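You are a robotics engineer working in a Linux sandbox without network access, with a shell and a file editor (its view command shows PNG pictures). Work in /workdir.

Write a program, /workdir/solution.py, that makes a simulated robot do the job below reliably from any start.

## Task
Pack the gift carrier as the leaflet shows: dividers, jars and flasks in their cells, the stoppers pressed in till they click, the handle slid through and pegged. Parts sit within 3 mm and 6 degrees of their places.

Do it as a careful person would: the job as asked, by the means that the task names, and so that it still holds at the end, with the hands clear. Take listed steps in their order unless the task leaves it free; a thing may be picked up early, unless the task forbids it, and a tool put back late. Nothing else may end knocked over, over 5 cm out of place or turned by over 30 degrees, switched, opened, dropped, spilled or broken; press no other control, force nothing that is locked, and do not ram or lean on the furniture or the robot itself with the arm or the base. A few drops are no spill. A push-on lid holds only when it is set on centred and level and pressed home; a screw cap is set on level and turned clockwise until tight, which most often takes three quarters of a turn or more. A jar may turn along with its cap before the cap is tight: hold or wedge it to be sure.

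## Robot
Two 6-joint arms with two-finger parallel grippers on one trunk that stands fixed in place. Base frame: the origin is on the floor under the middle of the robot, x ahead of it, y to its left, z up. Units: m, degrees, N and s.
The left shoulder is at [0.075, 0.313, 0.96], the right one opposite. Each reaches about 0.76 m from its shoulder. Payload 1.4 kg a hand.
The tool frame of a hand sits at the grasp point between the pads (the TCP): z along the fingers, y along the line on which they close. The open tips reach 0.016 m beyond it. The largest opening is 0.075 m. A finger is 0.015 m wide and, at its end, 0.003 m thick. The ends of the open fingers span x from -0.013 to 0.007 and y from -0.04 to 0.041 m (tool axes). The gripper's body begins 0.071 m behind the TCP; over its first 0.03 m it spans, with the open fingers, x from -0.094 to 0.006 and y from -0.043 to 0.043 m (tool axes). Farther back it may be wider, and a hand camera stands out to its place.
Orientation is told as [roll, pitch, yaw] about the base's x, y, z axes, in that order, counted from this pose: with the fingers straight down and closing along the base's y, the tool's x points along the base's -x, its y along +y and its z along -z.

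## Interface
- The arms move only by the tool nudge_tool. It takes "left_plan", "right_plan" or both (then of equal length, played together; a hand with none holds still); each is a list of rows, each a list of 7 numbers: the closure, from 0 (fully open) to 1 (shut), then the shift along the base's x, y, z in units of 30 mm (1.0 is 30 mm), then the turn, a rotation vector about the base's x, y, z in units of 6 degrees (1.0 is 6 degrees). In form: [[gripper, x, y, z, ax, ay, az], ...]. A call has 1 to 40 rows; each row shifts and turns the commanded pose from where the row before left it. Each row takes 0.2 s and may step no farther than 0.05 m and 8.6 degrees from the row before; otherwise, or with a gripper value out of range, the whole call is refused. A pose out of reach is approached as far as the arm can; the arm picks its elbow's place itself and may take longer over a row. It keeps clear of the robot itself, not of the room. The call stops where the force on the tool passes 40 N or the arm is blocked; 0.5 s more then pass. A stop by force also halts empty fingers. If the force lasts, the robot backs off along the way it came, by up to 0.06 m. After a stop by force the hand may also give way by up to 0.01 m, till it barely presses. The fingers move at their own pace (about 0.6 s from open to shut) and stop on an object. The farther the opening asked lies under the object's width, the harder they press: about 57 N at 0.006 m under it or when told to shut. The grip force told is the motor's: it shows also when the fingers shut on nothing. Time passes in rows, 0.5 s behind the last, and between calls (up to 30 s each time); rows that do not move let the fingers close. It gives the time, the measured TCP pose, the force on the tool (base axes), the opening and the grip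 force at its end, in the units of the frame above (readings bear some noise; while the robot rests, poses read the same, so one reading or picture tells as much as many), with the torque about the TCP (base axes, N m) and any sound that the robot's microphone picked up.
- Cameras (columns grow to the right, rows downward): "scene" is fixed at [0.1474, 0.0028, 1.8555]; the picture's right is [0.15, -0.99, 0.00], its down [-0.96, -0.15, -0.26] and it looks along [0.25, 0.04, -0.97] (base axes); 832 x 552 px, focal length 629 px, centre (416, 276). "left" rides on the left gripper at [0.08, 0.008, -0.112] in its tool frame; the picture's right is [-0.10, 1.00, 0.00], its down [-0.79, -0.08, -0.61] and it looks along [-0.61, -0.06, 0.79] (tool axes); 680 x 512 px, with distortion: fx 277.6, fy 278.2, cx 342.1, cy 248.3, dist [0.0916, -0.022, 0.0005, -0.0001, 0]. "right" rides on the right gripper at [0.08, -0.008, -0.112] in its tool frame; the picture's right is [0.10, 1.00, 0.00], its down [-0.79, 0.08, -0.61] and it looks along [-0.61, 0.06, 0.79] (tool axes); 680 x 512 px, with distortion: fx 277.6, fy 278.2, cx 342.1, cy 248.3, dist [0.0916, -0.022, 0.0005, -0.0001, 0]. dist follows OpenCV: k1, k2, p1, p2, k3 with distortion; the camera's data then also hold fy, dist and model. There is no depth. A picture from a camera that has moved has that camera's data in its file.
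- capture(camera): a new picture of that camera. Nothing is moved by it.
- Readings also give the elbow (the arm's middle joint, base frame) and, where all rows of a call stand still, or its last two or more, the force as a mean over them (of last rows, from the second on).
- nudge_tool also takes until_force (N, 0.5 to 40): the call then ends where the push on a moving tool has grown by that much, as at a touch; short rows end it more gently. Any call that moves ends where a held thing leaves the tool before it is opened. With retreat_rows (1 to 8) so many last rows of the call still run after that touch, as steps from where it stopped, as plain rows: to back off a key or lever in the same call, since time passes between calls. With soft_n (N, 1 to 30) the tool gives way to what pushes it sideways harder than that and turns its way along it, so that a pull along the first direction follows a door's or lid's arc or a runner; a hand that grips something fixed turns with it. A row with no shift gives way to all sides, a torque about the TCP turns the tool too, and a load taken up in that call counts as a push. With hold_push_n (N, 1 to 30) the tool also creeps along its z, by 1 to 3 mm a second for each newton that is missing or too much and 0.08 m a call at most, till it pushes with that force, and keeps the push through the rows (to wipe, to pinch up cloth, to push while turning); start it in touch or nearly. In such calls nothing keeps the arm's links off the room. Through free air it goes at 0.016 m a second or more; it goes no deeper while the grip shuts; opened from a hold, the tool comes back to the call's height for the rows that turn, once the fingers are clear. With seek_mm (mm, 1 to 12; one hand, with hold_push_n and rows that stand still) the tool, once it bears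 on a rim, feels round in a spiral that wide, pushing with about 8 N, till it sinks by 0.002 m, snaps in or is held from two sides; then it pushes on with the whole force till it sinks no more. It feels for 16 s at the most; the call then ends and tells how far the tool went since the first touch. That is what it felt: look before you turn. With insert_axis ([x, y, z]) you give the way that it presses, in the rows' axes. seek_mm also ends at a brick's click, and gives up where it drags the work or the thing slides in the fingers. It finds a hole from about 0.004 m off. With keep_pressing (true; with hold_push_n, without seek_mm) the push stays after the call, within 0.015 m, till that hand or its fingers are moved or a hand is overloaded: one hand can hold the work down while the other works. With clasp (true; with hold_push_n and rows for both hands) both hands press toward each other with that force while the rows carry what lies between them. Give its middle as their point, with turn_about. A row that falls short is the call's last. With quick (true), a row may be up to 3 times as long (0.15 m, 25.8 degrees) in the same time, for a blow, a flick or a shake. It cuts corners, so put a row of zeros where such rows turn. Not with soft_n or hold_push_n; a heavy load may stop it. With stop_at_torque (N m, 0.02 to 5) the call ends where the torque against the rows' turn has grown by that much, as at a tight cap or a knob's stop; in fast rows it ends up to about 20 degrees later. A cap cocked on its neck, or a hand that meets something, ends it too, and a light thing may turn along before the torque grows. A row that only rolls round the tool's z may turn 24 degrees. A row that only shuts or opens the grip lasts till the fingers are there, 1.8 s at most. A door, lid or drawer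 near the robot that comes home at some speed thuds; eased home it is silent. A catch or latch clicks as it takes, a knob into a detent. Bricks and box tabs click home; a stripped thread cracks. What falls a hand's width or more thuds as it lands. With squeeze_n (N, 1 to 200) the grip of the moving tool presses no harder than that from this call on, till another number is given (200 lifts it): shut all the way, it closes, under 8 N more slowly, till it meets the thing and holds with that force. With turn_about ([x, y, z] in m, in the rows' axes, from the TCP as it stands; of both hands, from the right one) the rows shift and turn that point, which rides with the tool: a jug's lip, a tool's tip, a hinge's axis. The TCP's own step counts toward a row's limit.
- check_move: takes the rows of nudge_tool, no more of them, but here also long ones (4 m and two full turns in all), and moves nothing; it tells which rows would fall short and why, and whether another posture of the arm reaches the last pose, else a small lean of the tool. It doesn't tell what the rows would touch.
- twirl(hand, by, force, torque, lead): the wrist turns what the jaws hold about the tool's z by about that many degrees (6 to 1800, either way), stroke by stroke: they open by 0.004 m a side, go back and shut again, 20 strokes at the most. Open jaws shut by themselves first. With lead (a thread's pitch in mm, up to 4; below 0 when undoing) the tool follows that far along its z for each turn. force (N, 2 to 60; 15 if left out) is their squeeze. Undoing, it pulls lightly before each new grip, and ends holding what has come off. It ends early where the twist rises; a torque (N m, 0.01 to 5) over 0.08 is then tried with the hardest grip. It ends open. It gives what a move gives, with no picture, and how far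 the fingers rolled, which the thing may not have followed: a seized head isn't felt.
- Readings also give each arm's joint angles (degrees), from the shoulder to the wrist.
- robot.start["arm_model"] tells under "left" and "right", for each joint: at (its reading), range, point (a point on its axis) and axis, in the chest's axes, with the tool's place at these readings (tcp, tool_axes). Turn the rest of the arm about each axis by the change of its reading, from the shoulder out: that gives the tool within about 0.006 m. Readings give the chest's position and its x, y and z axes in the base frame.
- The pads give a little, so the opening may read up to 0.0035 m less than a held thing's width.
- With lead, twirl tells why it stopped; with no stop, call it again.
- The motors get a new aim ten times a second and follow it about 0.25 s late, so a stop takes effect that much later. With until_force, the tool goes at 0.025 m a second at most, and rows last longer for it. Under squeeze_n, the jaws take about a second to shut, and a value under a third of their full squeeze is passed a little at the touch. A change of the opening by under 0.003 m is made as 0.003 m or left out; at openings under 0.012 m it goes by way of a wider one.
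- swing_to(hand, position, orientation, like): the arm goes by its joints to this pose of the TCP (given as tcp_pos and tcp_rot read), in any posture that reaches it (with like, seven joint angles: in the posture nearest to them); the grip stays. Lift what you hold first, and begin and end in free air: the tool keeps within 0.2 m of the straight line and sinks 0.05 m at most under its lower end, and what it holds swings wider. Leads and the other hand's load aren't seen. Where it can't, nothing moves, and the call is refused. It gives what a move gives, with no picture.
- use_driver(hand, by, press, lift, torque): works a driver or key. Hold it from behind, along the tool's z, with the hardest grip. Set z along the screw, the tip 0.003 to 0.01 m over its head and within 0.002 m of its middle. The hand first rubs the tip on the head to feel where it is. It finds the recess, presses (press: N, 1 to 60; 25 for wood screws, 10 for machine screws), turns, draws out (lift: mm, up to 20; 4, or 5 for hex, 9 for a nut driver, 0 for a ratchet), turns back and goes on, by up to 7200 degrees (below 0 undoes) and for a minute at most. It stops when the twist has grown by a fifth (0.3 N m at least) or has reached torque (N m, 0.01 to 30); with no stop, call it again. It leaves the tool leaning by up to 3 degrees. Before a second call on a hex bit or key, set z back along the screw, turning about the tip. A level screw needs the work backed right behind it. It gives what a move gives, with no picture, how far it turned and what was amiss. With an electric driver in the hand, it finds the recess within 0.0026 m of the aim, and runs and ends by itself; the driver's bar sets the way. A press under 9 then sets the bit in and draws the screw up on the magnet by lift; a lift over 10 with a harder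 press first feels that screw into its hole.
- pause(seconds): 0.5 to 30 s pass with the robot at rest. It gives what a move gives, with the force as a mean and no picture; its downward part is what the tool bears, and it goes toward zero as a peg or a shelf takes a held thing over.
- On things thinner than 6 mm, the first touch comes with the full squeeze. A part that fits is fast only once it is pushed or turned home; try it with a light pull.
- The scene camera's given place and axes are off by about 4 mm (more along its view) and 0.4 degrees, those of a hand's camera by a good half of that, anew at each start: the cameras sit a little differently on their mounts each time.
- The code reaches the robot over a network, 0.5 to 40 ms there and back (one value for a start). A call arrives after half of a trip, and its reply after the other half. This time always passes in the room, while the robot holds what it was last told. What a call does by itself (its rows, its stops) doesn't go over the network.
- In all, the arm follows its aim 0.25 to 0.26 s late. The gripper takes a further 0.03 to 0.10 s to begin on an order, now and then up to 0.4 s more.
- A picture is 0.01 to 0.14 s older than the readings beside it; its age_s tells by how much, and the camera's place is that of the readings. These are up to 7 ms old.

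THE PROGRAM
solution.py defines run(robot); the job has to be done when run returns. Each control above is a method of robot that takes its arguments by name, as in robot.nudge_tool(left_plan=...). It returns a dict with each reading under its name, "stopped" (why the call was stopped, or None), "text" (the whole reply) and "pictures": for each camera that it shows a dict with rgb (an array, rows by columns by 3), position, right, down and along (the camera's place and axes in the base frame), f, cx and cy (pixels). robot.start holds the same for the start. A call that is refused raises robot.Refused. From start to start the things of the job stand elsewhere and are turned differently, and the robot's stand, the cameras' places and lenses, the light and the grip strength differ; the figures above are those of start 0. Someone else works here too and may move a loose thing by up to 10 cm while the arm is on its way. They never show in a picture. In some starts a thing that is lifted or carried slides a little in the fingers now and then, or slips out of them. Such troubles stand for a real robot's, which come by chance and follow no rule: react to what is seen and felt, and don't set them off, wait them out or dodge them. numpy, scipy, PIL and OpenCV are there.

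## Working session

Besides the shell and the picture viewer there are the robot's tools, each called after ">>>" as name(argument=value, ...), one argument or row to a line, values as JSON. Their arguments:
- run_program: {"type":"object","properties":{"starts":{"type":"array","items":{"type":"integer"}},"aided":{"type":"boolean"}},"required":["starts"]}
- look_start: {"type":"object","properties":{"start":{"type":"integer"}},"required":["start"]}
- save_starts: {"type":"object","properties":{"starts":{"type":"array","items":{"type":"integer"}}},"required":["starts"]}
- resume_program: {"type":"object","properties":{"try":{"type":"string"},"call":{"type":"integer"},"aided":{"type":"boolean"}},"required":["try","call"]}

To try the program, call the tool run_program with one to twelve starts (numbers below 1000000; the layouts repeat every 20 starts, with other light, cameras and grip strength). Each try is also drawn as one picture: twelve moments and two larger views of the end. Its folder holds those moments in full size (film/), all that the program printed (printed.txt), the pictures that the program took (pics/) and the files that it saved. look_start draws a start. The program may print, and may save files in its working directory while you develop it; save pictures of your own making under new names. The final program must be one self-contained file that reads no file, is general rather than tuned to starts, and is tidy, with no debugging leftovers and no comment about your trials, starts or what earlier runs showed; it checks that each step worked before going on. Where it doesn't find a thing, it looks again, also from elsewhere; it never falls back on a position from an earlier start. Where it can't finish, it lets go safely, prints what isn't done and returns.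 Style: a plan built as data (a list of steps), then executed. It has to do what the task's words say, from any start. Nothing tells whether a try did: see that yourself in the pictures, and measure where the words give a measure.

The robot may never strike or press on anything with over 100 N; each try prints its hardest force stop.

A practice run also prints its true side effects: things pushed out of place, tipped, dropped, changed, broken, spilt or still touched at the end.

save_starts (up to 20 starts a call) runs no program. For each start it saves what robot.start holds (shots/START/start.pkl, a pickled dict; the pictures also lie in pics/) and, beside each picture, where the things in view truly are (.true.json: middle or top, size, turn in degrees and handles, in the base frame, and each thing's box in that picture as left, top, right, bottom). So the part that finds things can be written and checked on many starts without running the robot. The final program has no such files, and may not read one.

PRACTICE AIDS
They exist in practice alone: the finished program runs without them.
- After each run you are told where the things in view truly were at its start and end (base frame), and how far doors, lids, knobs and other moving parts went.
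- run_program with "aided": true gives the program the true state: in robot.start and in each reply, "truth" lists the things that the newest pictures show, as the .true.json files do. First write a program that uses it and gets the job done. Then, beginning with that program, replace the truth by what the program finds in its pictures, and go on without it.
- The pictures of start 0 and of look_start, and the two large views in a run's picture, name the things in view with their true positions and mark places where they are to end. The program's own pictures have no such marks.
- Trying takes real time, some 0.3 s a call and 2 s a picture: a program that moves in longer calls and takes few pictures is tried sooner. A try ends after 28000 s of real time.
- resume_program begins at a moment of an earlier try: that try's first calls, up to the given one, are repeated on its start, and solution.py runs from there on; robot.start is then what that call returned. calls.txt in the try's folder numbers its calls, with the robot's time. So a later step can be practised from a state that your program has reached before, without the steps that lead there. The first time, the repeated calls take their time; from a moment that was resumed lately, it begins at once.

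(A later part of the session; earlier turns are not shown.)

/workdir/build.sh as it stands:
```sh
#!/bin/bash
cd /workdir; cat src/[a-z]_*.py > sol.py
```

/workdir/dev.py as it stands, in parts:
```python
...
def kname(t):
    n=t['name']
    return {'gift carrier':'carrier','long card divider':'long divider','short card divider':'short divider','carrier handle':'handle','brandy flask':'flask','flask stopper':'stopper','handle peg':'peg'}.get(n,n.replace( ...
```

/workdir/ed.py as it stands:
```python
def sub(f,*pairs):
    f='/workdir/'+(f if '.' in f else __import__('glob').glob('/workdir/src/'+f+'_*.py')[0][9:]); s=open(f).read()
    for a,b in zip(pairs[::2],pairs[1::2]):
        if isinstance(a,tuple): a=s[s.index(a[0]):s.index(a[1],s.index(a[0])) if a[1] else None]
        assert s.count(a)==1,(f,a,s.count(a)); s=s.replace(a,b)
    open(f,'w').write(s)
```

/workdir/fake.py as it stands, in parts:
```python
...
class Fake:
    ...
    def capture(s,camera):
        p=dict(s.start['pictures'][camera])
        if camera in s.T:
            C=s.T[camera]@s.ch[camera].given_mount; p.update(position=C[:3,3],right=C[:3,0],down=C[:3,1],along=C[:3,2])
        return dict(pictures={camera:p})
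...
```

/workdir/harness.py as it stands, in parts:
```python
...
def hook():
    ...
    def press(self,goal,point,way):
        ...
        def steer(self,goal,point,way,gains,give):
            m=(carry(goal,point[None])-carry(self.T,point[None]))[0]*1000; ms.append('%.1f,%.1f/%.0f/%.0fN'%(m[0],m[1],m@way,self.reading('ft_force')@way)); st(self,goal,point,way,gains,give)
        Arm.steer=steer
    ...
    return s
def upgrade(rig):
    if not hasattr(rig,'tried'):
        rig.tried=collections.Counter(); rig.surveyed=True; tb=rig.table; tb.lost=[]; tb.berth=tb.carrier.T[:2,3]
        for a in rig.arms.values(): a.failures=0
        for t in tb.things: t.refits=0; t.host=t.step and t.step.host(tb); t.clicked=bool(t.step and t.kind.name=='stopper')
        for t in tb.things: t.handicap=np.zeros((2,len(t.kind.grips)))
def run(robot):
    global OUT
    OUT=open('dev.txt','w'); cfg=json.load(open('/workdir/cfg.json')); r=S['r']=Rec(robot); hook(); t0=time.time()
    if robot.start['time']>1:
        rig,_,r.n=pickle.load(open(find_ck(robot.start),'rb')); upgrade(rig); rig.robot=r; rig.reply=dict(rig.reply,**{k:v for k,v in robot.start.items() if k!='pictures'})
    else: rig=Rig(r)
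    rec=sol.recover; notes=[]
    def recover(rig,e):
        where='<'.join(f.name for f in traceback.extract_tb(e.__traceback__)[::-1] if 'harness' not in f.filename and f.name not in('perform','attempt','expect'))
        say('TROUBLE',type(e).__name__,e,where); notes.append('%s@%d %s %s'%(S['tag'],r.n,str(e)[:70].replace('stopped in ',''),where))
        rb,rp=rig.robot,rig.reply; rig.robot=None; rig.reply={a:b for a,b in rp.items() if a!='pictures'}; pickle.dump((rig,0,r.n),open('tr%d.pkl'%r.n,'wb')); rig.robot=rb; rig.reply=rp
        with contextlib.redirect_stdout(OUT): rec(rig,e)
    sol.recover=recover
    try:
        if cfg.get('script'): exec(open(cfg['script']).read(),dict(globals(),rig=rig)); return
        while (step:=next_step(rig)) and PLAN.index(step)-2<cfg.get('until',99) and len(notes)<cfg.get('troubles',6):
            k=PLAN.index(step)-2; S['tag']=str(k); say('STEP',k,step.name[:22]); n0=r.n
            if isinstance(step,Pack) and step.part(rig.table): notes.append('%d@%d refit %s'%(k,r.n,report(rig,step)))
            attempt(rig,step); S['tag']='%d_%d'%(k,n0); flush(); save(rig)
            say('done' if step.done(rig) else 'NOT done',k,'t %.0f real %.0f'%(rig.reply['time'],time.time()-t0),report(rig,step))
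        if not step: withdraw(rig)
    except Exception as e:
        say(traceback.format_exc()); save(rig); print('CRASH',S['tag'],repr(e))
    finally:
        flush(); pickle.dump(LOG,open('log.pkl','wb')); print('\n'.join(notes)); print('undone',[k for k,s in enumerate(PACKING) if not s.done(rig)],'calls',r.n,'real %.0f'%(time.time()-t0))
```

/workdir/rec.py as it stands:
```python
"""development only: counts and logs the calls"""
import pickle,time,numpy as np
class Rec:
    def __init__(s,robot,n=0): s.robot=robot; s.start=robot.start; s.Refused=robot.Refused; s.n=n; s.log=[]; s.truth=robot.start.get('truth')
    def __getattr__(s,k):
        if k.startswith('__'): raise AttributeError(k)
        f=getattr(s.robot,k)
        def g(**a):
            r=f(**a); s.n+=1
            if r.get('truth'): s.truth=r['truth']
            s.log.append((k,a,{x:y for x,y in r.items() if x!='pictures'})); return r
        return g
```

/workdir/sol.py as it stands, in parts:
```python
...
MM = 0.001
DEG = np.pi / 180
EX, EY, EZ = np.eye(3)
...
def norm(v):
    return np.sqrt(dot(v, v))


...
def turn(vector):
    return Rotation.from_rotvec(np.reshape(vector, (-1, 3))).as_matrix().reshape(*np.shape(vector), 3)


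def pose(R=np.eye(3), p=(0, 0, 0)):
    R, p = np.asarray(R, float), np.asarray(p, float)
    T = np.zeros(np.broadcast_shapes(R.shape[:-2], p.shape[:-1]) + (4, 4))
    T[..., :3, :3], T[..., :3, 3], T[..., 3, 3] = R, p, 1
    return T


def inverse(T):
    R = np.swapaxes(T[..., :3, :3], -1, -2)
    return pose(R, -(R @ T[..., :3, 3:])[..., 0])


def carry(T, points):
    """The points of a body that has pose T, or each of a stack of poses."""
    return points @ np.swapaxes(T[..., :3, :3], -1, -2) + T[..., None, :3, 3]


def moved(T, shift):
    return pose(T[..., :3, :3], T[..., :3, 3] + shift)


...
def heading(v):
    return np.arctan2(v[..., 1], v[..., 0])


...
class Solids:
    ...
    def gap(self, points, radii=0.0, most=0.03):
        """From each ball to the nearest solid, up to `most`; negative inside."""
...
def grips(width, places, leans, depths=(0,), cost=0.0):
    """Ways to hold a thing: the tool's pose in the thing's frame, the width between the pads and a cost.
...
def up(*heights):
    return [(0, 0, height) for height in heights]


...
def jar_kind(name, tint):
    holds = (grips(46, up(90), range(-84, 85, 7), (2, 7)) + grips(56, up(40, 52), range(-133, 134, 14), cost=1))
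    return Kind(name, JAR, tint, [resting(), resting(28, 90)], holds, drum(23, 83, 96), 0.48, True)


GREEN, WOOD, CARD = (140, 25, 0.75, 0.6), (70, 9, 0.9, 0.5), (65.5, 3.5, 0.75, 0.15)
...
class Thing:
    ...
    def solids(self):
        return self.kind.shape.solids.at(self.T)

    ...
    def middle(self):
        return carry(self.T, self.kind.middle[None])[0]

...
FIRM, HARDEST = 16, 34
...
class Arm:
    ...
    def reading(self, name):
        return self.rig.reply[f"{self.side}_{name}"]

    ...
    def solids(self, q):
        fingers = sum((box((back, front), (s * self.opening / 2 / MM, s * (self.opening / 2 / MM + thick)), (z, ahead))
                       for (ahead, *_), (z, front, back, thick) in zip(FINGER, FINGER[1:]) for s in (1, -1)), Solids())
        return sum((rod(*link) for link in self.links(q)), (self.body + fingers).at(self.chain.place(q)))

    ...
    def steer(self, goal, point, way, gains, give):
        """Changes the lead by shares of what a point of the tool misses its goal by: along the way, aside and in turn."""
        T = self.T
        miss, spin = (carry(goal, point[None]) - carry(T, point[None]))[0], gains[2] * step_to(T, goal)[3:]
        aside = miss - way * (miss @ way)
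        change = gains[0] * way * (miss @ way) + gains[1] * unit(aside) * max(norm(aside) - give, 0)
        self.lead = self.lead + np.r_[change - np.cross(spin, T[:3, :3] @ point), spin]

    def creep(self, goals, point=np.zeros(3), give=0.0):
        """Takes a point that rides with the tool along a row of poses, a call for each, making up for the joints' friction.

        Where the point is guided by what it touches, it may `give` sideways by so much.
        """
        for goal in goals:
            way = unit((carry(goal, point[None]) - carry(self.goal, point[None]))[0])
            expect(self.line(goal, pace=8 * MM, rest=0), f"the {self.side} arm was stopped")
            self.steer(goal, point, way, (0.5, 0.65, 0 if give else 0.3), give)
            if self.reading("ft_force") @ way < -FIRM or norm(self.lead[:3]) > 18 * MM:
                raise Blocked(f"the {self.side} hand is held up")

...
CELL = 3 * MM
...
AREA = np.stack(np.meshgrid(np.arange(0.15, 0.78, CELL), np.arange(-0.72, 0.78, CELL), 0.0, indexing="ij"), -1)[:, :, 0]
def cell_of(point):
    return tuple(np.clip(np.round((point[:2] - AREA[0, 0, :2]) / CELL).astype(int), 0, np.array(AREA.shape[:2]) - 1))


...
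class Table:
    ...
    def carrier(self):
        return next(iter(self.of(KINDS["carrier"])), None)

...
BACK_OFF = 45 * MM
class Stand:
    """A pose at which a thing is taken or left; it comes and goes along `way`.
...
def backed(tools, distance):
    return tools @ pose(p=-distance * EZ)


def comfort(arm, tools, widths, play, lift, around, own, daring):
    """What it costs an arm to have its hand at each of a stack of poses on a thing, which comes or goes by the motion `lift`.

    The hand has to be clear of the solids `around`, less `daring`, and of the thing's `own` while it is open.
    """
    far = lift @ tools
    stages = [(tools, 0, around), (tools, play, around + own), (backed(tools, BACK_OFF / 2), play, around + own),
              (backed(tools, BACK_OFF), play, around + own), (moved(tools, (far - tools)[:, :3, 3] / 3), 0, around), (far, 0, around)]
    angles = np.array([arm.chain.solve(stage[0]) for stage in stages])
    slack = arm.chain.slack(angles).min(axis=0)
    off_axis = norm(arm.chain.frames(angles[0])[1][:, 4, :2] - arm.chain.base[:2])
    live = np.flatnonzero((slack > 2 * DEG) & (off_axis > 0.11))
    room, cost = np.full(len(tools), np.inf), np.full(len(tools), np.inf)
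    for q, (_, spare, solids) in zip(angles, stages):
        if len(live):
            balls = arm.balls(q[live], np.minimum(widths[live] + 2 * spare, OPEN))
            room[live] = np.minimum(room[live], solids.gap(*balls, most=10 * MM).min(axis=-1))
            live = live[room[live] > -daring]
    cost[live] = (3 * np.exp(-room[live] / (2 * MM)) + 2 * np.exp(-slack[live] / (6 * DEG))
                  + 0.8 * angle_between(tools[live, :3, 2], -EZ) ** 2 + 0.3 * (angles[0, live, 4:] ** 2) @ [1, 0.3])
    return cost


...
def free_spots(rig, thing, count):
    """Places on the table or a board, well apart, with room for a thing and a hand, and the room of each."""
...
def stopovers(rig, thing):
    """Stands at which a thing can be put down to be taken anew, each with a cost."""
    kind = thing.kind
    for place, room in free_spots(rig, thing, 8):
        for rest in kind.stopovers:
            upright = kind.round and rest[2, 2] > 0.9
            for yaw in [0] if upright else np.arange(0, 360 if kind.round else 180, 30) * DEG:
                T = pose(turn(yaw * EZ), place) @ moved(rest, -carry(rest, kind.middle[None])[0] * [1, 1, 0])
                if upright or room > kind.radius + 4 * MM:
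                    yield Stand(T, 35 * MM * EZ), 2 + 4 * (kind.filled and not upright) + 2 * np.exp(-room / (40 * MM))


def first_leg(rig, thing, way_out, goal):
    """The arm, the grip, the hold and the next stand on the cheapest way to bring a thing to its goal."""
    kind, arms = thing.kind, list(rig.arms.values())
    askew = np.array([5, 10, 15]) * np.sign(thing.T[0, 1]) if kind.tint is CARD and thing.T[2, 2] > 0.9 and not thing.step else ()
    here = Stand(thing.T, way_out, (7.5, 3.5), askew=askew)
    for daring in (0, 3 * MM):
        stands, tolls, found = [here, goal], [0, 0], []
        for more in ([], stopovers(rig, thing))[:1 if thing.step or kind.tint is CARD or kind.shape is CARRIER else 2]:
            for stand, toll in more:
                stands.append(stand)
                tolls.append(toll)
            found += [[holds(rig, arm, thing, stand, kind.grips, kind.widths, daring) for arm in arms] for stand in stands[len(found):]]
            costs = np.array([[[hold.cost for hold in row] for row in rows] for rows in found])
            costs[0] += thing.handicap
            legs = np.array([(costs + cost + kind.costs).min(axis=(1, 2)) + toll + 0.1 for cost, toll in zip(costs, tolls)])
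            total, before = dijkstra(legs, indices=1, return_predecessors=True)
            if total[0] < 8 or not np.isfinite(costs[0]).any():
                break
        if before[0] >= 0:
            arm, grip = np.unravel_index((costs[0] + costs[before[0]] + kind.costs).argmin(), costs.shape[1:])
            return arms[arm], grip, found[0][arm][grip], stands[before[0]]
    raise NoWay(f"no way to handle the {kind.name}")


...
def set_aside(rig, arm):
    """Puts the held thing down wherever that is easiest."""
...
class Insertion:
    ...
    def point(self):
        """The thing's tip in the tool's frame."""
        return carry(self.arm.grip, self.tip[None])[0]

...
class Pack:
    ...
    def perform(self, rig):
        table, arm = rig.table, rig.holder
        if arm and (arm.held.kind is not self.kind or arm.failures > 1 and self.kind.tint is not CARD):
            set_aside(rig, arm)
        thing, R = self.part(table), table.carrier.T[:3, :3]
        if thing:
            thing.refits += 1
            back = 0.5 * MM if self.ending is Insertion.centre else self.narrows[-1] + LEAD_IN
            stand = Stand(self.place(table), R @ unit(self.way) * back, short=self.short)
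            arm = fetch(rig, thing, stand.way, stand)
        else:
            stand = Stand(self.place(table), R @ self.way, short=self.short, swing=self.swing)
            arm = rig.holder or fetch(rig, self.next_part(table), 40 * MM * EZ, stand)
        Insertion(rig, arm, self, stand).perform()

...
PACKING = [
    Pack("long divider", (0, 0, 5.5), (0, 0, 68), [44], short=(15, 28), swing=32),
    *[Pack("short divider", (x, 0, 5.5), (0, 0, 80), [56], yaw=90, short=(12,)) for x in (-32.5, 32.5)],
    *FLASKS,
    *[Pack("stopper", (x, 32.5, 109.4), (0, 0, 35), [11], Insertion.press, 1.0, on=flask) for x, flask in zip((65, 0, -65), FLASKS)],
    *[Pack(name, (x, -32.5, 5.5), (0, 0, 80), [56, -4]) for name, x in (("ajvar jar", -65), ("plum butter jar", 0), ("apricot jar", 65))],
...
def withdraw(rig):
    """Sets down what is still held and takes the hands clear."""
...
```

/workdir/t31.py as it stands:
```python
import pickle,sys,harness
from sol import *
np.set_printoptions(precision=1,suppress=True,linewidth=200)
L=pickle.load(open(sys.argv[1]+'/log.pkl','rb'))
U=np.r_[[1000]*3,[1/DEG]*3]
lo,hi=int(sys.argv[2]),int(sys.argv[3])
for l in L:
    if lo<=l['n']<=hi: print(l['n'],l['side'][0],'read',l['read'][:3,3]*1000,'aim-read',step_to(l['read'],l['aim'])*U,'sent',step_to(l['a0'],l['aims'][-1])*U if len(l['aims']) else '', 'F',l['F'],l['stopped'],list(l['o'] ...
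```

```bash
cd /workdir; cat runs/020_start18/dev.txt | grep -v "fit carrier" | cut -c1-200 | tail -120
```

```text
 382 STEP 9 the ajvar jar at -65 m
 382  pick ajvar jar left at 438.0 291.9 818.1 up 1.00 grip -0.4 0.0 97.0 lean -7 tilt 7 cost 0.1 play 7.5
 384    fit ajvar jar l 0.75 n170 d 0.3 0.3 -0.3 0.1 0.3 -0.0
 390    creep l  0.3/2 1.0/0 0.7/1 0.6/0 0.4/0 0.5/0 lead 0.8 0.6 -2.0 F -0.7 -0.5 1.8
 391    opening 44.9 51.5
 396    fit ajvar jar lr 0.71 n239 d 0.5 0.1 0.7 -0.1 -0.4 -0.0
 400    creep l  2.2/1 1.5/1 1.0/1 1.5/-1 lead 0.7 -2.8 -0.6 F -2.0 -0.2 -1.7
 403    fit ajvar jar lr 0.68 n238 d -0.1 -0.1 -0.0 -0.0 0.0 0.0
 407    creep l  0.4/-2 1.3/-0 0.8/-2 0.6/-0 lead 0.8 -2.0 1.7 F 2.3 -1.7 -1.8
 410    creep l G 0.6/1 0.9/2 0.8/1 lead 1.0 -2.0 0.1 F 0.1 0.2 -1.4
 415    creep l G 0.7/1 1.2/0 1.2/1 0.6/0 1.1/-0 lead 0.7 -1.9 -0.8 F -1.5 0.3 -0.7
 417    fit ajvar jar lr 0.63 n182 d -0.2 -0.1 -0.4 0.2 0.2 0.0
 421    creep l  0.5/-0 0.2/1 0.8/1 0.8/0 lead 0.8 -1.7 -1.6 F 1.6 -2.8 6.7
 422    creep l G 0.1/1 lead 0.8 -2.0 -1.7 F 2.6 -1.6 7.0
 426    fit ajvar jar lr 0.75 n213 d 0.8 0.8 -0.3 0.3 0.2 0.0
 427 done 9 t 627 real 60 mine 0.3 -0.1 -0.3 | true 0.3 0.6 0.5 tilt 0
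 427 STEP 10 the plum butter jar at
 427  pick plum butter jar left at 401.5 486.8 817.8 up 1.00 grip -1.2 0.0 96.9 lean -14 tilt 14 cost 0.1 play 7.5
 429    fit plum butter jar l 0.76 n173 d -0.2 -0.2 -0.1 -0.3 0.5 0.0
 435    creep l  1.8/2 0.6/0 0.7/1 0.4/-0 0.4/-0 0.3/0 lead 0.8 0.6 -1.1 F -0.1 0.5 1.7
 436    opening 44.5 51.2
 441    fit plum butter jar lr 0.63 n241 d -0.4 0.3 -0.1 -0.3 -0.0 0.0
 445    creep l  3.4/0 1.8/0 1.3/-1 0.3/1 lead 1.5 -3.0 0.4 F 0.4 0.6 -1.0
 448    creep l G 0.4/-1 0.9/-1 1.5/0 lead 1.1 -2.9 0.9 F -1.2 -0.4 -1.0
 453    creep l G 0.6/1 0.6/0 0.4/0 1.3/1 0.2/-0 lead 0.9 -2.8 -0.3 F 0.3 -0.9 -0.7
 455    fit plum butter jar lr 0.67 n231 d -0.4 0.2 -0.1 0.3 0.5 -0.0
 459    creep l  0.8/-0 0.9/-0 0.3/-1 1.7/1 lead 1.3 -2.2 -0.2 F 0.4 0.7 2.9
 462    fit plum butter jar lr 0.67 n229 d -0.0 0.1 0.1 0.1 -0.1 -0.0
 466    creep l  1.0/-1 1.0/0 0.3/0 0.6/0 lead 0.9 -2.6 0.1 F -0.5 -0.3 -0.8
 467    creep l G 0.7/1 lead 0.7 -2.7 -0.2 F -0.7 -0.6 -0.8
 471    fit plum butter jar lr 0.73 n255 d -0.3 -1.7 0.1 0.1 0.5 0.0
 472 done 10 t 683 real 117 mine 0.8 0.8 -0.0 | true 0.4 2.5 0.5 tilt 0
 472 STEP 11 the apricot jar at 65 
 472  pick apricot jar left at 420.3 372.2 818.0 up 1.00 grip -2.8 0.0 96.4 lean -28 tilt 28 cost 0.3 play 7.5
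 474    fit apricot jar l 0.75 n177 d 0.8 -0.5 0.7 -0.0 -0.5 0.0
 480    creep l  1.9/2 0.8/-0 0.8/1 0.7/0 0.5/-1 1.3/-0 lead 1.5 -1.7 -0.4 F 0.6 -0.7 1.9
 481    opening 44.7 50.9
 486    fit apricot jar lr 0.68 n266 d -3.4 2.7 -7.3 -1.9 1.0 0.0
 490    creep l  3.7/2 3.3/2 3.9/2 2.1/1 lead 3.8 -5.3 3.5 F 1.9 -1.1 -2.0
 493    fit apricot jar lr 0.65 n296 d 1.1 0.9 -4.3 0.1 -2.0 -0.0
 497    creep l  6.9/0 2.7/1 3.6/-1 1.2/1 lead 1.5 -6.3 2.3 F -0.4 1.6 -2.0
 500    creep l G 0.6/1 0.5/0 0.5/1 lead 1.5 -6.3 1.6 F -0.4 -0.1 -0.4
 505    creep l G 1.3/1 0.6/0 0.4/0 0.4/0 0.5/-0 lead 1.7 -6.4 1.1 F -0.4 0.8 0.2
 507    fit apricot jar lr 0.69 n280 d 0.1 -0.6 -1.0 0.3 0.4 0.0
 511    creep l  1.7/-1 1.0/-0 1.1/0 0.2/1 lead 2.0 -5.3 1.0 F 1.2 -1.0 5.4
 512    creep l G 1.0/0 lead 2.1 -5.3 0.7 F 1.0 -0.7 7.2
 516    fit apricot jar lr 0.75 n255 d 1.2 0.9 -0.0 0.1 -0.6 -0.0
 517 done 11 t 736 real 163 mine -0.6 0.3 0.0 | true -0.6 0.4 0.5 tilt 0
 517 STEP 12 the handle at 0 mm fro
 517  pick handle right at 386.2 -215.4 787.1 up 1.00 grip 36.4 0.0 16.2 lean -30 tilt 30 cost 0.5 play 7.5
 520    fit handle r 0.80 n163 d -0.3 2.1 -0.8 0.2 0.2 -0.1
 526    creep r  1.2/3 1.3/2 0.9/0 1.1/-0 1.2/0 0.3/0 lead -0.4 2.5 -1.3 F -0.8 -0.3 1.7
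 527    opening 13.0 50.8
 532    fit handle rl 0.84 n287 d -0.5 -0.3 -0.9 0.3 0.9 0.1
 536    creep r  2.4/1 0.8/-0 1.2/-0 0.9/0 lead 1.4 0.3 -0.8 F -3.0 -1.3 -0.2
 539    creep r G 0.7/0 0.9/0 1.4/1 lead 1.6 0.7 -0.6 F -5.3 -2.2 -1.0
 547    creep r G 0.9/1 1.0/1 1.6/-1 0.9/1 1.5/0 5.3/13 5.4/14 5.6/7 lead 3.3 18.2 10.0 F -5.8 -11.8 -1.0
 547 TROUBLE Blocked the right hand is held up creep<advance
Trying again: the right hand is held up
 551 NOT done 12 t 783 real 204 
 551 STEP 12 the handle at 0 mm fro
 555 TROUBLE Lost the carrier is not where it was best_fit<locate<anchor<both_views<check
Trying again: the carrier is not where it was
 559 NOT done 12 t 794 real 214 
 559 STEP -2 finding the parts
 584 done -2 t 842 real 259 
 584 STEP 12 the handle at 0 mm fro
 584 TROUBLE NoWay there is no room for the handle set_aside
Trying again: there is no room for the handle
 587 NOT done 12 t 847 real 263 
 587 STEP 12 the handle at 0 mm fro
 587 TROUBLE NoWay there is no room for the handle set_aside
Trying again: there is no room for the handle
 590 NOT done 12 t 850 real 264 
 590 STEP 12 the handle at 0 mm fro
 590 TROUBLE NoWay there is no room for the handle set_aside
Trying again: there is no room for the handle
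 593 NOT done 12 t 853 real 267 
 593 STEP 12 the handle at 0 mm fro
 593 TROUBLE NoWay there is no room for the handle set_aside
Trying again: there is no room for the handle
 596 NOT done 12 t 856 real 268 
```

View /workdir/runs/020_start18/film.png

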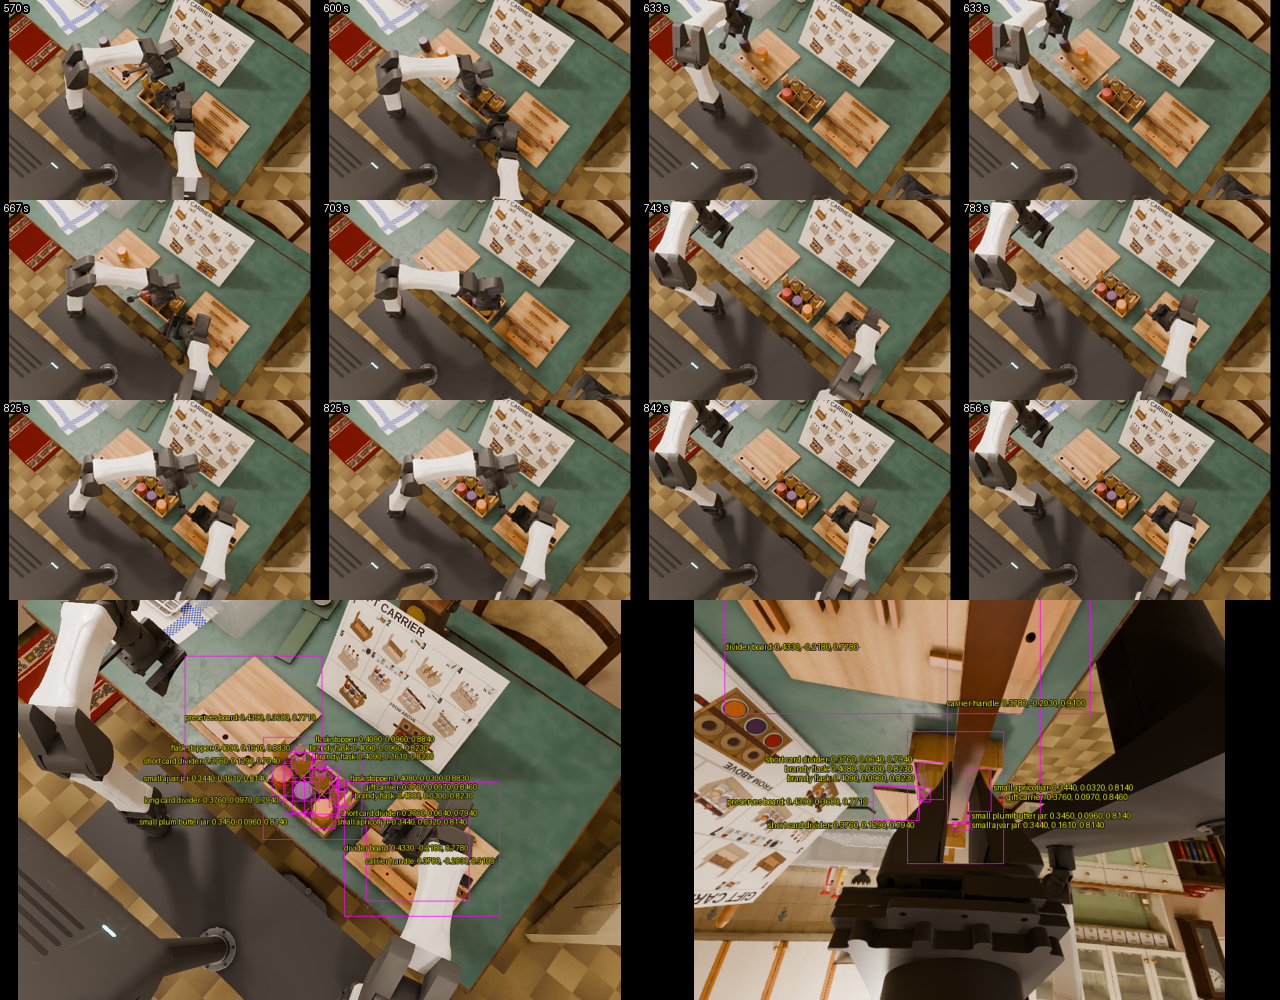

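```bash
cd /workdir; python t31.py runs/020_start18 533 551 | cut -c1-170
```

```text
533 r read [ 379.8 -156.9  914.3] aim-read [ 1.   1.2  0.7 -0.1 -0.4 -0.6] sent [-1.3  8.8  0.2 -0.2 -0.9 -0.3] F [4.5, 0.2, 0.1] None []
534 r read [ 381.2 -151.5  915.6] aim-read [ 0.6  0.4 -0.  -0.2 -0.2 -0.4] sent [ 1.   4.6  0.5 -0.  -0.1 -0.2] F [3.1, 0.0, 0.8] None []
535 r read [ 380.7 -147.5  915.6] aim-read [ 1.   0.1 -0.5 -0.4 -0.2 -0.3] sent [-0.1  3.8 -0.5 -0.1 -0.  -0.1] F [0.3, -0.7, 0.1] None []
536 r read [ 380.3 -144.   915.3] aim-read [ 1.5  0.3 -0.7 -0.4 -0.1 -0.3] sent [ 0.1  3.7 -0.6 -0.1 -0.  -0. ] F [-3.0, -1.3, -0.2] None []
537 r read [ 380.2 -142.1  914.5] aim-read [ 2.   0.3 -0.3 -0.4 -0.3 -0.3] sent [ 0.3  1.9 -0.3 -0.1  0.  -0. ] F [-4.1, -0.7, -0.9] None []
538 r read [ 380.1 -138.2  914.7] aim-read [ 2.1  0.3 -0.5 -0.4 -0.3 -0.4] sent [ 0.   3.9  0.  -0.  -0.   0. ] F [-4.4, -2.2, -0.5] None []
539 r read [ 380.  -135.1  914.1] aim-read [ 2.2  1.1  0.2 -0.3 -0.4 -0.3] sent [ 0.   3.9  0.  -0.  -0.   0. ] F [-5.3, -2.2, -1.0] None []
540 r read [ 380.1 -120.4  915.3] aim-read [ 2.3  1.4 -0.8 -0.  -0.4 -0.3] sent [ 0.2 15.   0.2 -0.1 -0.   0. ] F [-4.5, -2.6, -1.5] None []
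541 r read [ 380.1 -107.5  915.3] aim-read [ 2.3  2.6 -0.7  0.1 -0.5 -0.3] sent [ 0.  14.   0.1 -0.1 -0.   0. ] F [-5.2, -2.5, -2.1] None []
542 r read [380.5 -91.8 914.1] aim-read [ 1.9  1.3  0.5 -0.1 -0.3 -0.3] sent [ 0.  14.4  0.1 -0.1 -0.   0. ] F [-4.8, -2.3, -1.3] None []
543 r read [380.3 -80.1 915.6] aim-read [ 2.3  3.  -0.5  0.3 -0.3 -0.2] sent [ 0.2 13.4  0.5 -0.1 -0.   0. ] F [-4.0, -3.2, -2.4] None []
544 r read [379.9 -65.1 915. ] aim-read [ 2.8  2.4  0.3 -0.1 -0.4 -0.3] sent [ 0.  14.5  0.1 -0.1 -0.   0. ] F [-4.8, -3.6, -1.9] None []
545 r read [379.  -64.1 915.8] aim-read [ 4.  15.2 -0.2  3.  -0.7  0.5] sent [ 0.3 13.8  0.3 -0.  -0.   0. ] F [-4.2, -11.6, 7.4] None []
546 r read [378.  -49.8 916.9] aim-read [ 5.3 21.3  1.7  4.4 -0.9  0.7] sent [ 0.3 20.4  3.  -0.  -0.   0. ] F [-4.0, -12.4, 2.4] None []
547 r read [379.  -28.7 917.8] aim-read [ 5.  20.5  4.6  4.5 -1.2  0.5] sent [ 0.7 20.2  3.8 -0.  -0.   0. ] F [-5.8, -11.8, -1.0] None []
548 l read [ 278.7  464.8 1032.5] aim-read [-1.3 -0.9  0.4 -1.   0.4 -1.2] sent [ 67.5 424.8 -94.7  24.9  21.2  -0.2] F [0.5, 0.1, 1.2] None []
549 r read [378.8 -28.6 917.9] aim-read [ 5.2 20.4  4.5  4.7 -1.3  0.6] sent  F [-4.2, -10.5, -1.1] None []
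550 r read [379.5 -30.4 917.8] aim-read [-0.7  1.8  0.1  0.3  0.   0.1] sent [ -5.2 -20.4  -4.5  -4.7   1.3  -0.6] F [-4.5, -4.2, -2.1] None []
551 r read [ 386.  -167.2  914.2] aim-read [-2.4  2.3  0.8  0.5  0.1  0.3] sent [   4.8 -136.3   -2.9    5.9   -0.     1.3] F [3.0, 1.1, -0.1] None []
```

```bash
cd /workdir; python - <<'E'
from ed import sub
sub('k','''(backed(tools, BACK_OFF), play, around + own), (moved(tools, (far - tools)[:, :3, 3] / 3), 0, around), (far, 0, around)]
''','''(backed(tools, BACK_OFF), play, around + own), (far, 0, around)]
    way = (far - tools)[:, :3, 3]
    stages += [(moved(tools, way * share), 0, around) for share in np.linspace(0, 1, int(norm(way).min() / 0.025) + 2)[1:-1]]
''',
('    for place, room in free_spots(rig, thing, 8):','def first_leg'),'''    table, solids = rig.table, rig.table.solids(thing) + rig.table.fittings
    for place, room in free_spots(rig, thing, 8):
        for rest in kind.stopovers:
            upright = kind.round and rest[2, 2] > 0.9
            for yaw in [0] if upright else np.arange(0, 360 if kind.round else 180, 30) * DEG:
                T = pose(turn(yaw * EZ), place) @ moved(rest, -carry(rest, kind.middle[None])[0] * [1, 1, 0])
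                under = cell_of(carry(T, kind.core))
                if (table.open[under] & (table.ground[under] == place[2])).all() and solids.gap(carry(T, kind.skin) + 5 * MM * EZ).min() > 4 * MM:
                    yield Stand(T, 35 * MM * EZ), 2 + 4 * (kind.filled and not upright) + 2 * np.exp(-room / (40 * MM))


''')
sub('j','return tuple(np.clip(np.round((point[:2] - AREA[0, 0, :2]) / CELL).astype(int), 0, np.array(AREA.shape[:2]) - 1))',
'return tuple(np.clip(np.round((point[..., :2] - AREA[0, 0, :2]) / CELL).astype(int), 0, np.array(AREA.shape[:2]) - 1).T)')
sub('h','''        self.lead = self.lead + np.r_[change - np.cross(spin, T[:3, :3] @ point), spin]
''','''        self.lead = self.lead + np.r_[change - np.cross(spin, T[:3, :3] @ point), spin]
        return miss @ way
''',
'''            self.steer(goal, point, way, (0.5, 0.65, 0 if give else 0.3), give)
            if self.reading("ft_force") @ way < -FIRM or norm''','''            lag = self.steer(goal, point, way, (0.5, 0.65, 0 if give else 0.3), give)
            if self.reading("ft_force") @ way < -FIRM or lag > 6.5 * MM or norm''')
sub('e','range(-84, 85, 7), (2, 7)) + grips(56, up(40, 52)','range(-84, 85, 7), (3, 5, 7)) + grips(56, up(40, 52)')
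sub('n','''        if arm and (arm.held.kind is not self.kind or arm.failures > 1 and self.kind.tint is not CARD):
            set_aside(rig, arm)
''','''        if arm and (arm.held.kind is not self.kind or arm.failures % 4 == 3 and self.kind.tint is not CARD):
            set_aside(rig, arm)
''')
sub('harness.py','''rig.tried=collections.Counter()''','''rig.tried=collections.Counter()''',
"        for t in tb.things: t.handicap=np.zeros((2,len(t.kind.grips)))\n","    for t in rig.table.things:\n        if t.handicap.shape[1]!=len(t.kind.grips): t.handicap=np.zeros((2,len(t.kind.grips)))\n",
'''m@way,self.reading('ft_force')@way)); st(''','''m@way,self.reading('ft_force')@way)); return st(''')
E
./build.sh
```

```text
(no output)
```

>>> resume_program(
  try="020_start18",
  call=517,
  aided=true,
)

```text
start 18: the program ran to its end; ended at 918 s after 139 calls; force stops 0; side effects: none; picture: runs/021_start18/film.png
truly, at the start (base frame, m): gift carrier middle [0.434, 0.046, 0.846], turned -88.0 degrees; long card divider middle [0.543, -0.221, 0.798], turned -91.0 degrees; carrier handle middle [0.393, -0.217, 0.787], turned -91.0 degrees; small ajvar jar middle [0.442, 0.289, 0.818], turned -73.0 degrees; brandy flask middle [0.525, 0.49, 0.827], turned -96.0 degrees; small plum butter jar middle [0.405, 0.483, 0.818], turned 160.0 degrees; brandy flask middle [0.524, 0.364, 0.827], turned -93.0 degrees; small apricot jar middle [0.424, 0.369, 0.818], turned -93.0 degrees; brandy flask middle [0.52, 0.276, 0.827], turned -93.0 degrees; short card divider middle [0.493, -0.22, 0.798], turned -91.0 degrees; handle peg middle [0.312, -0.283, 0.792], turned -154.0 degrees; short card divider middle [0.445, -0.219, 0.798], turned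 -91.0 degrees; handle peg middle [0.452, -0.334, 0.777], turned -51.0 degrees; flask stopper middle [0.341, 0.248, 0.783], turned -176.0 degrees; flask stopper middle [0.339, 0.373, 0.784], turned -93.0 degrees; flask stopper middle [0.337, 0.507, 0.783], turned 43.0 degrees
truly, at the end (base frame, m): gift carrier middle [0.376, 0.06, 0.846], turned -89.0 degrees; long card divider middle [0.376, 0.06, 0.794], turned -89.0 degrees; carrier handle middle [0.376, 0.062, 0.909], turned -89.0 degrees; small ajvar jar middle [0.342, 0.125, 0.814], turned -163.0 degrees; brandy flask middle [0.407, 0.125, 0.823], turned -171.0 degrees; small plum butter jar middle [0.345, 0.059, 0.814], turned 106.0 degrees; brandy flask middle [0.409, 0.06, 0.823], turned -134.0 degrees; small apricot jar middle [0.426, 0.366, 0.818], turned -90.0 degrees; brandy flask middle [0.409, -0.006, 0.823], turned 154.0 degrees; short card divider middle [0.376, 0.028, 0.794], turned -179.0 degrees; handle peg middle [0.374, 0.178, 0.914], turned -123.0 degrees; short card divider middle [0.375, 0.093, 0.794], turned -179.0 degrees; handle peg middle [0.377, -0.054, 0.914], turned -133.0 degrees; flask stopper middle [0.407, 0.125, 0.883], turned -131.0 degrees; flask stopper middle [0.409, 0.06, 0.884], turned 161.0 degrees; flask stopper middle [0.409, -0.006, 0.883], turned -95.0 degrees

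undone [] calls 656 real 162
```

```bash
cd /workdir; cat runs/021_start18/dev.txt | cut -c1-200 | tail -100
```

```text
 517 STEP 12 the handle at 0 mm fro
 517  pick handle right at 386.2 -215.4 787.1 up 1.00 grip 120.3 0.0 13.5 lean 21 tilt 21 cost 0.5 play 7.5
 520    fit handle r 0.62 n96 d -0.9 0.8 -0.1 0.0 -0.0 0.3
 526    creep r  1.6/2 0.8/0 0.4/-0 0.8/0 1.2/-0 0.8/0 lead 1.9 1.9 -0.6 F -0.5 0.2 2.8
 527    opening 13.4 50.6
 532    fit carrier rl 0.77 n261 d -1.4 -2.4 0.0 -0.0 -0.0 -0.4
 532    fit handle rl 0.78 n136 d 0.2 -1.0 -0.5 0.5 -0.0 0.1
 536    creep r  2.2/0 1.5/1 1.0/1 1.8/1 lead 0.9 0.9 2.4 F 4.7 -2.0 -0.5
 539    fit carrier rl 0.79 n256 d 0.0 0.2 0.0 -0.0 -0.0 0.0
 539    fit handle rl 0.81 n140 d 0.2 1.3 1.0 -0.6 -0.3 -0.2
 543    creep r  2.2/1 3.7/0 1.9/1 0.2/0 lead 2.0 2.3 3.5 F 3.5 -2.4 -0.4
 546    creep r G 1.1/-0 1.0/0 1.1/0 lead 2.1 2.7 3.6 F 5.1 -1.9 -0.3
 561    creep r G 1.3/1 0.7/0 0.7/-1 0.7/0 1.1/-0 1.2/1 1.0/1 1.2/0 0.9/0 0.7/-0 1.0/1 1.3/0 2.3/1 2.3/2 2.7/2 lead 1.3 6.1 7.3 F -4.6 -2.1 -2.9
 564    fit carrier rl 0.57 n416 d 0.2 1.7 -0.0 -0.0 0.0 -0.1
 564    fit handle rl 0.80 n123 d 0.1 0.3 0.8 -0.1 -0.2 -0.1
 568    creep r  4.3/1 3.5/2 3.7/2 2.7/1 lead 2.1 7.7 8.6 F -4.5 -3.3 -2.3
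 571    fit carrier rl 0.70 n410 d 1.0 -0.7 -0.0 0.0 -0.0 0.3
 571    fit handle rl 0.77 n128 d -0.4 0.1 -0.1 -0.2 -0.1 0.3
 575    creep r  1.4/1 1.5/1 1.1/0 0.9/1 lead 4.3 8.9 7.9 F -1.6 -2.4 -2.4
 578    creep r G 1.2/1 1.0/-0 1.0/-0 lead 4.5 9.1 8.0 F -4.8 -3.0 -2.4
 583    creep r G 1.9/-0 2.0/-1 2.1/-0 2.5/1 2.8/0 lead 7.3 8.5 4.9 F -3.3 -2.5 -1.3
 585    fit carrier rl 0.60 n346 d -1.3 -0.0 0.1 0.0 0.0 -0.2
 585    fit handle rl 0.82 n164 d 0.0 -0.1 -1.3 -0.4 0.1 -0.1
 591    fit carrier rl 0.71 n345 d 1.3 0.1 0.0 -0.0 0.0 0.2
 591    fit handle rl 0.85 n160 d 1.3 1.0 -1.0 0.0 -0.1 0.5
 592 done 12 t 820 real 89 mine -0.8 0.1 -1.0 | true -1.0 0.0 -1.0 tilt 0
 592 STEP 13 the peg at -116 mm fro
 592  pick peg left at 305.1 -280.1 791.9 up 1.00 grip -9.5 0.0 41.4 lean -49 tilt 48 cost 1.2 play 7.5
 595    fit peg l 0.78 n63 d 0.6 -1.1 0.1 -0.1 -0.4 -0.0
 601    creep l  4.3/5 1.5/2 1.0/1 1.3/0 3.1/1 1.8/-0 lead -2.6 -3.0 -2.9 F -2.3 2.9 1.1
 602    opening 12.6 50.5
 607    fit carrier lr 0.71 n317 d 0.0 2.3 -0.0 -0.0 -0.0 0.2
 607    fit handle lr 0.73 n306 d -0.2 -0.1 0.1 0.0 -0.1 -0.0
 607    fit peg lr 0.80 n105 d -0.2 1.5 0.3 0.1 0.1 0.0
 611    creep l  5.6/-2 3.7/1 1.5/-0 0.5/1 lead -2.5 -4.9 2.4 F 2.3 1.3 1.7
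 614    creep l G 0.7/2 0.9/0 1.2/0 lead -2.5 -4.8 1.4 F -0.3 -0.6 1.9
 618    creep l G 0.7/1 0.6/-0 0.3/-0 1.0/1 lead -2.5 -4.8 0.9 F -1.0 1.3 2.7
 622    fit carrier lr 0.73 n457 d 0.6 0.3 -0.0 -0.0 -0.0 0.1
 622    fit handle lr 0.71 n207 d 0.7 0.1 -0.4 0.1 -0.1 0.1
 622    fit peg lr 0.72 n108 d 0.4 -0.1 -0.3 0.8 -0.3 0.0
 623 done 13 t 869 real 125 mine -0.4 -0.7 -1.1 | true -0.0 -1.0 -1.0 tilt 0
 623 STEP 14 the peg at 116 mm from
 623  pick peg right at 445.3 -332.5 777.7 up -0.05 grip 9.1 0.0 41.8 lean 42 tilt 51 cost 1.8 play 7.5
 626    fit peg r 0.92 n57 d 1.5 3.2 -2.1 -1.9 2.4 0.9
 632    creep r  2.2/-0 2.7/0 1.0/1 1.1/0 0.3/-1 0.5/0 lead 1.7 -1.4 -0.6 F -3.8 0.1 2.2
 633    opening 12.6 51.3
 638    fit carrier rl 0.71 n431 d -3.0 -1.9 0.0 0.0 0.0 -0.1
 638    fit handle rl 0.84 n294 d -0.4 -0.7 0.3 -0.1 -0.1 -0.1
 638    fit peg rl 0.84 n55 d 0.2 -0.8 3.5 0.4 -0.1 0.0
 642    creep r  0.9/1 0.1/2 1.0/1 0.6/0 lead 0.6 0.5 -2.1 F -1.4 0.7 2.3
 645    creep r G 0.8/0 0.5/1 0.1/0 lead 0.6 0.5 -2.6 F -0.3 -0.2 3.0
 649    creep r G 0.2/-0 0.8/1 0.7/1 1.9/2 lead 0.6 -0.0 -4.5 F 0.9 -1.6 5.4
 650    creep r G 1.1/3 lead 0.6 -0.7 -5.7 F 0.0 -1.7 5.1
 654    fit carrier rl 0.68 n553 d 1.9 -0.5 0.1 -0.0 -0.0 -0.2
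 654    fit handle rl 0.79 n276 d -0.2 1.4 0.1 0.0 -0.1 -0.2
 654    fit peg rl 0.77 n129 d 0.6 0.6 -0.1 -0.1 -0.5 -0.0
 655 done 14 t 915 real 160 mine -1.3 -0.1 -1.5 | true -2.0 -1.0 -1.0 tilt 0
```

```bash
cd /workdir; python - <<'E'
from ed import sub
sub('harness.py','def upgrade(rig):','''def verdict(rig):
    r=S['r']; seen={}
    if r.truth is None: return ''
    for c in('scene','left','right'):
        for t in r.capture(camera=c).get('truth',[]): seen[t['name'],tuple(t['centre'])]=t
    c=[u for u in seen.values() if u['name']=='gift carrier']
    if not c or not rig.table or not rig.table.carrier: return 'no carrier'
    mine=heading(rig.table.carrier.T[:3,0])/DEG; yaw=c[0]['yaw']+180*round((mine-c[0]['yaw'])/180); yaw=np.clip(mine,yaw-.5,yaw+.5)
    Ct=pose(turn(EZ*yaw*DEG),np.array(c[0]['centre'])-[0,0,.086]); out=[]
    for k,s in enumerate(PACKING):
        want=carry(s.seat,s.kind.middle[None])[0]-EZ*.0008*(k>11); es=[(norm(carry(inverse(Ct),np.array([u['centre']]))[0]-want)*1000,u['tilt']) for u in seen.values() if kname(u)==s.kind.name]
        e=min(es) if es else None; out.append('?' if not e or e[0]>60 else '%.1f'%e[0]+('/%d!'%e[1] if 4<e[1]<176 else ''))
    return 'true '+' '.join(out)
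def upgrade(rig):''',
'''        if not step: withdraw(rig)
''','''        if not step: withdraw(rig); notes.append(verdict(rig))
''')
E
./build.sh; echo '{"troubles":5}' > cfg.json
```

```text
(no output)
```

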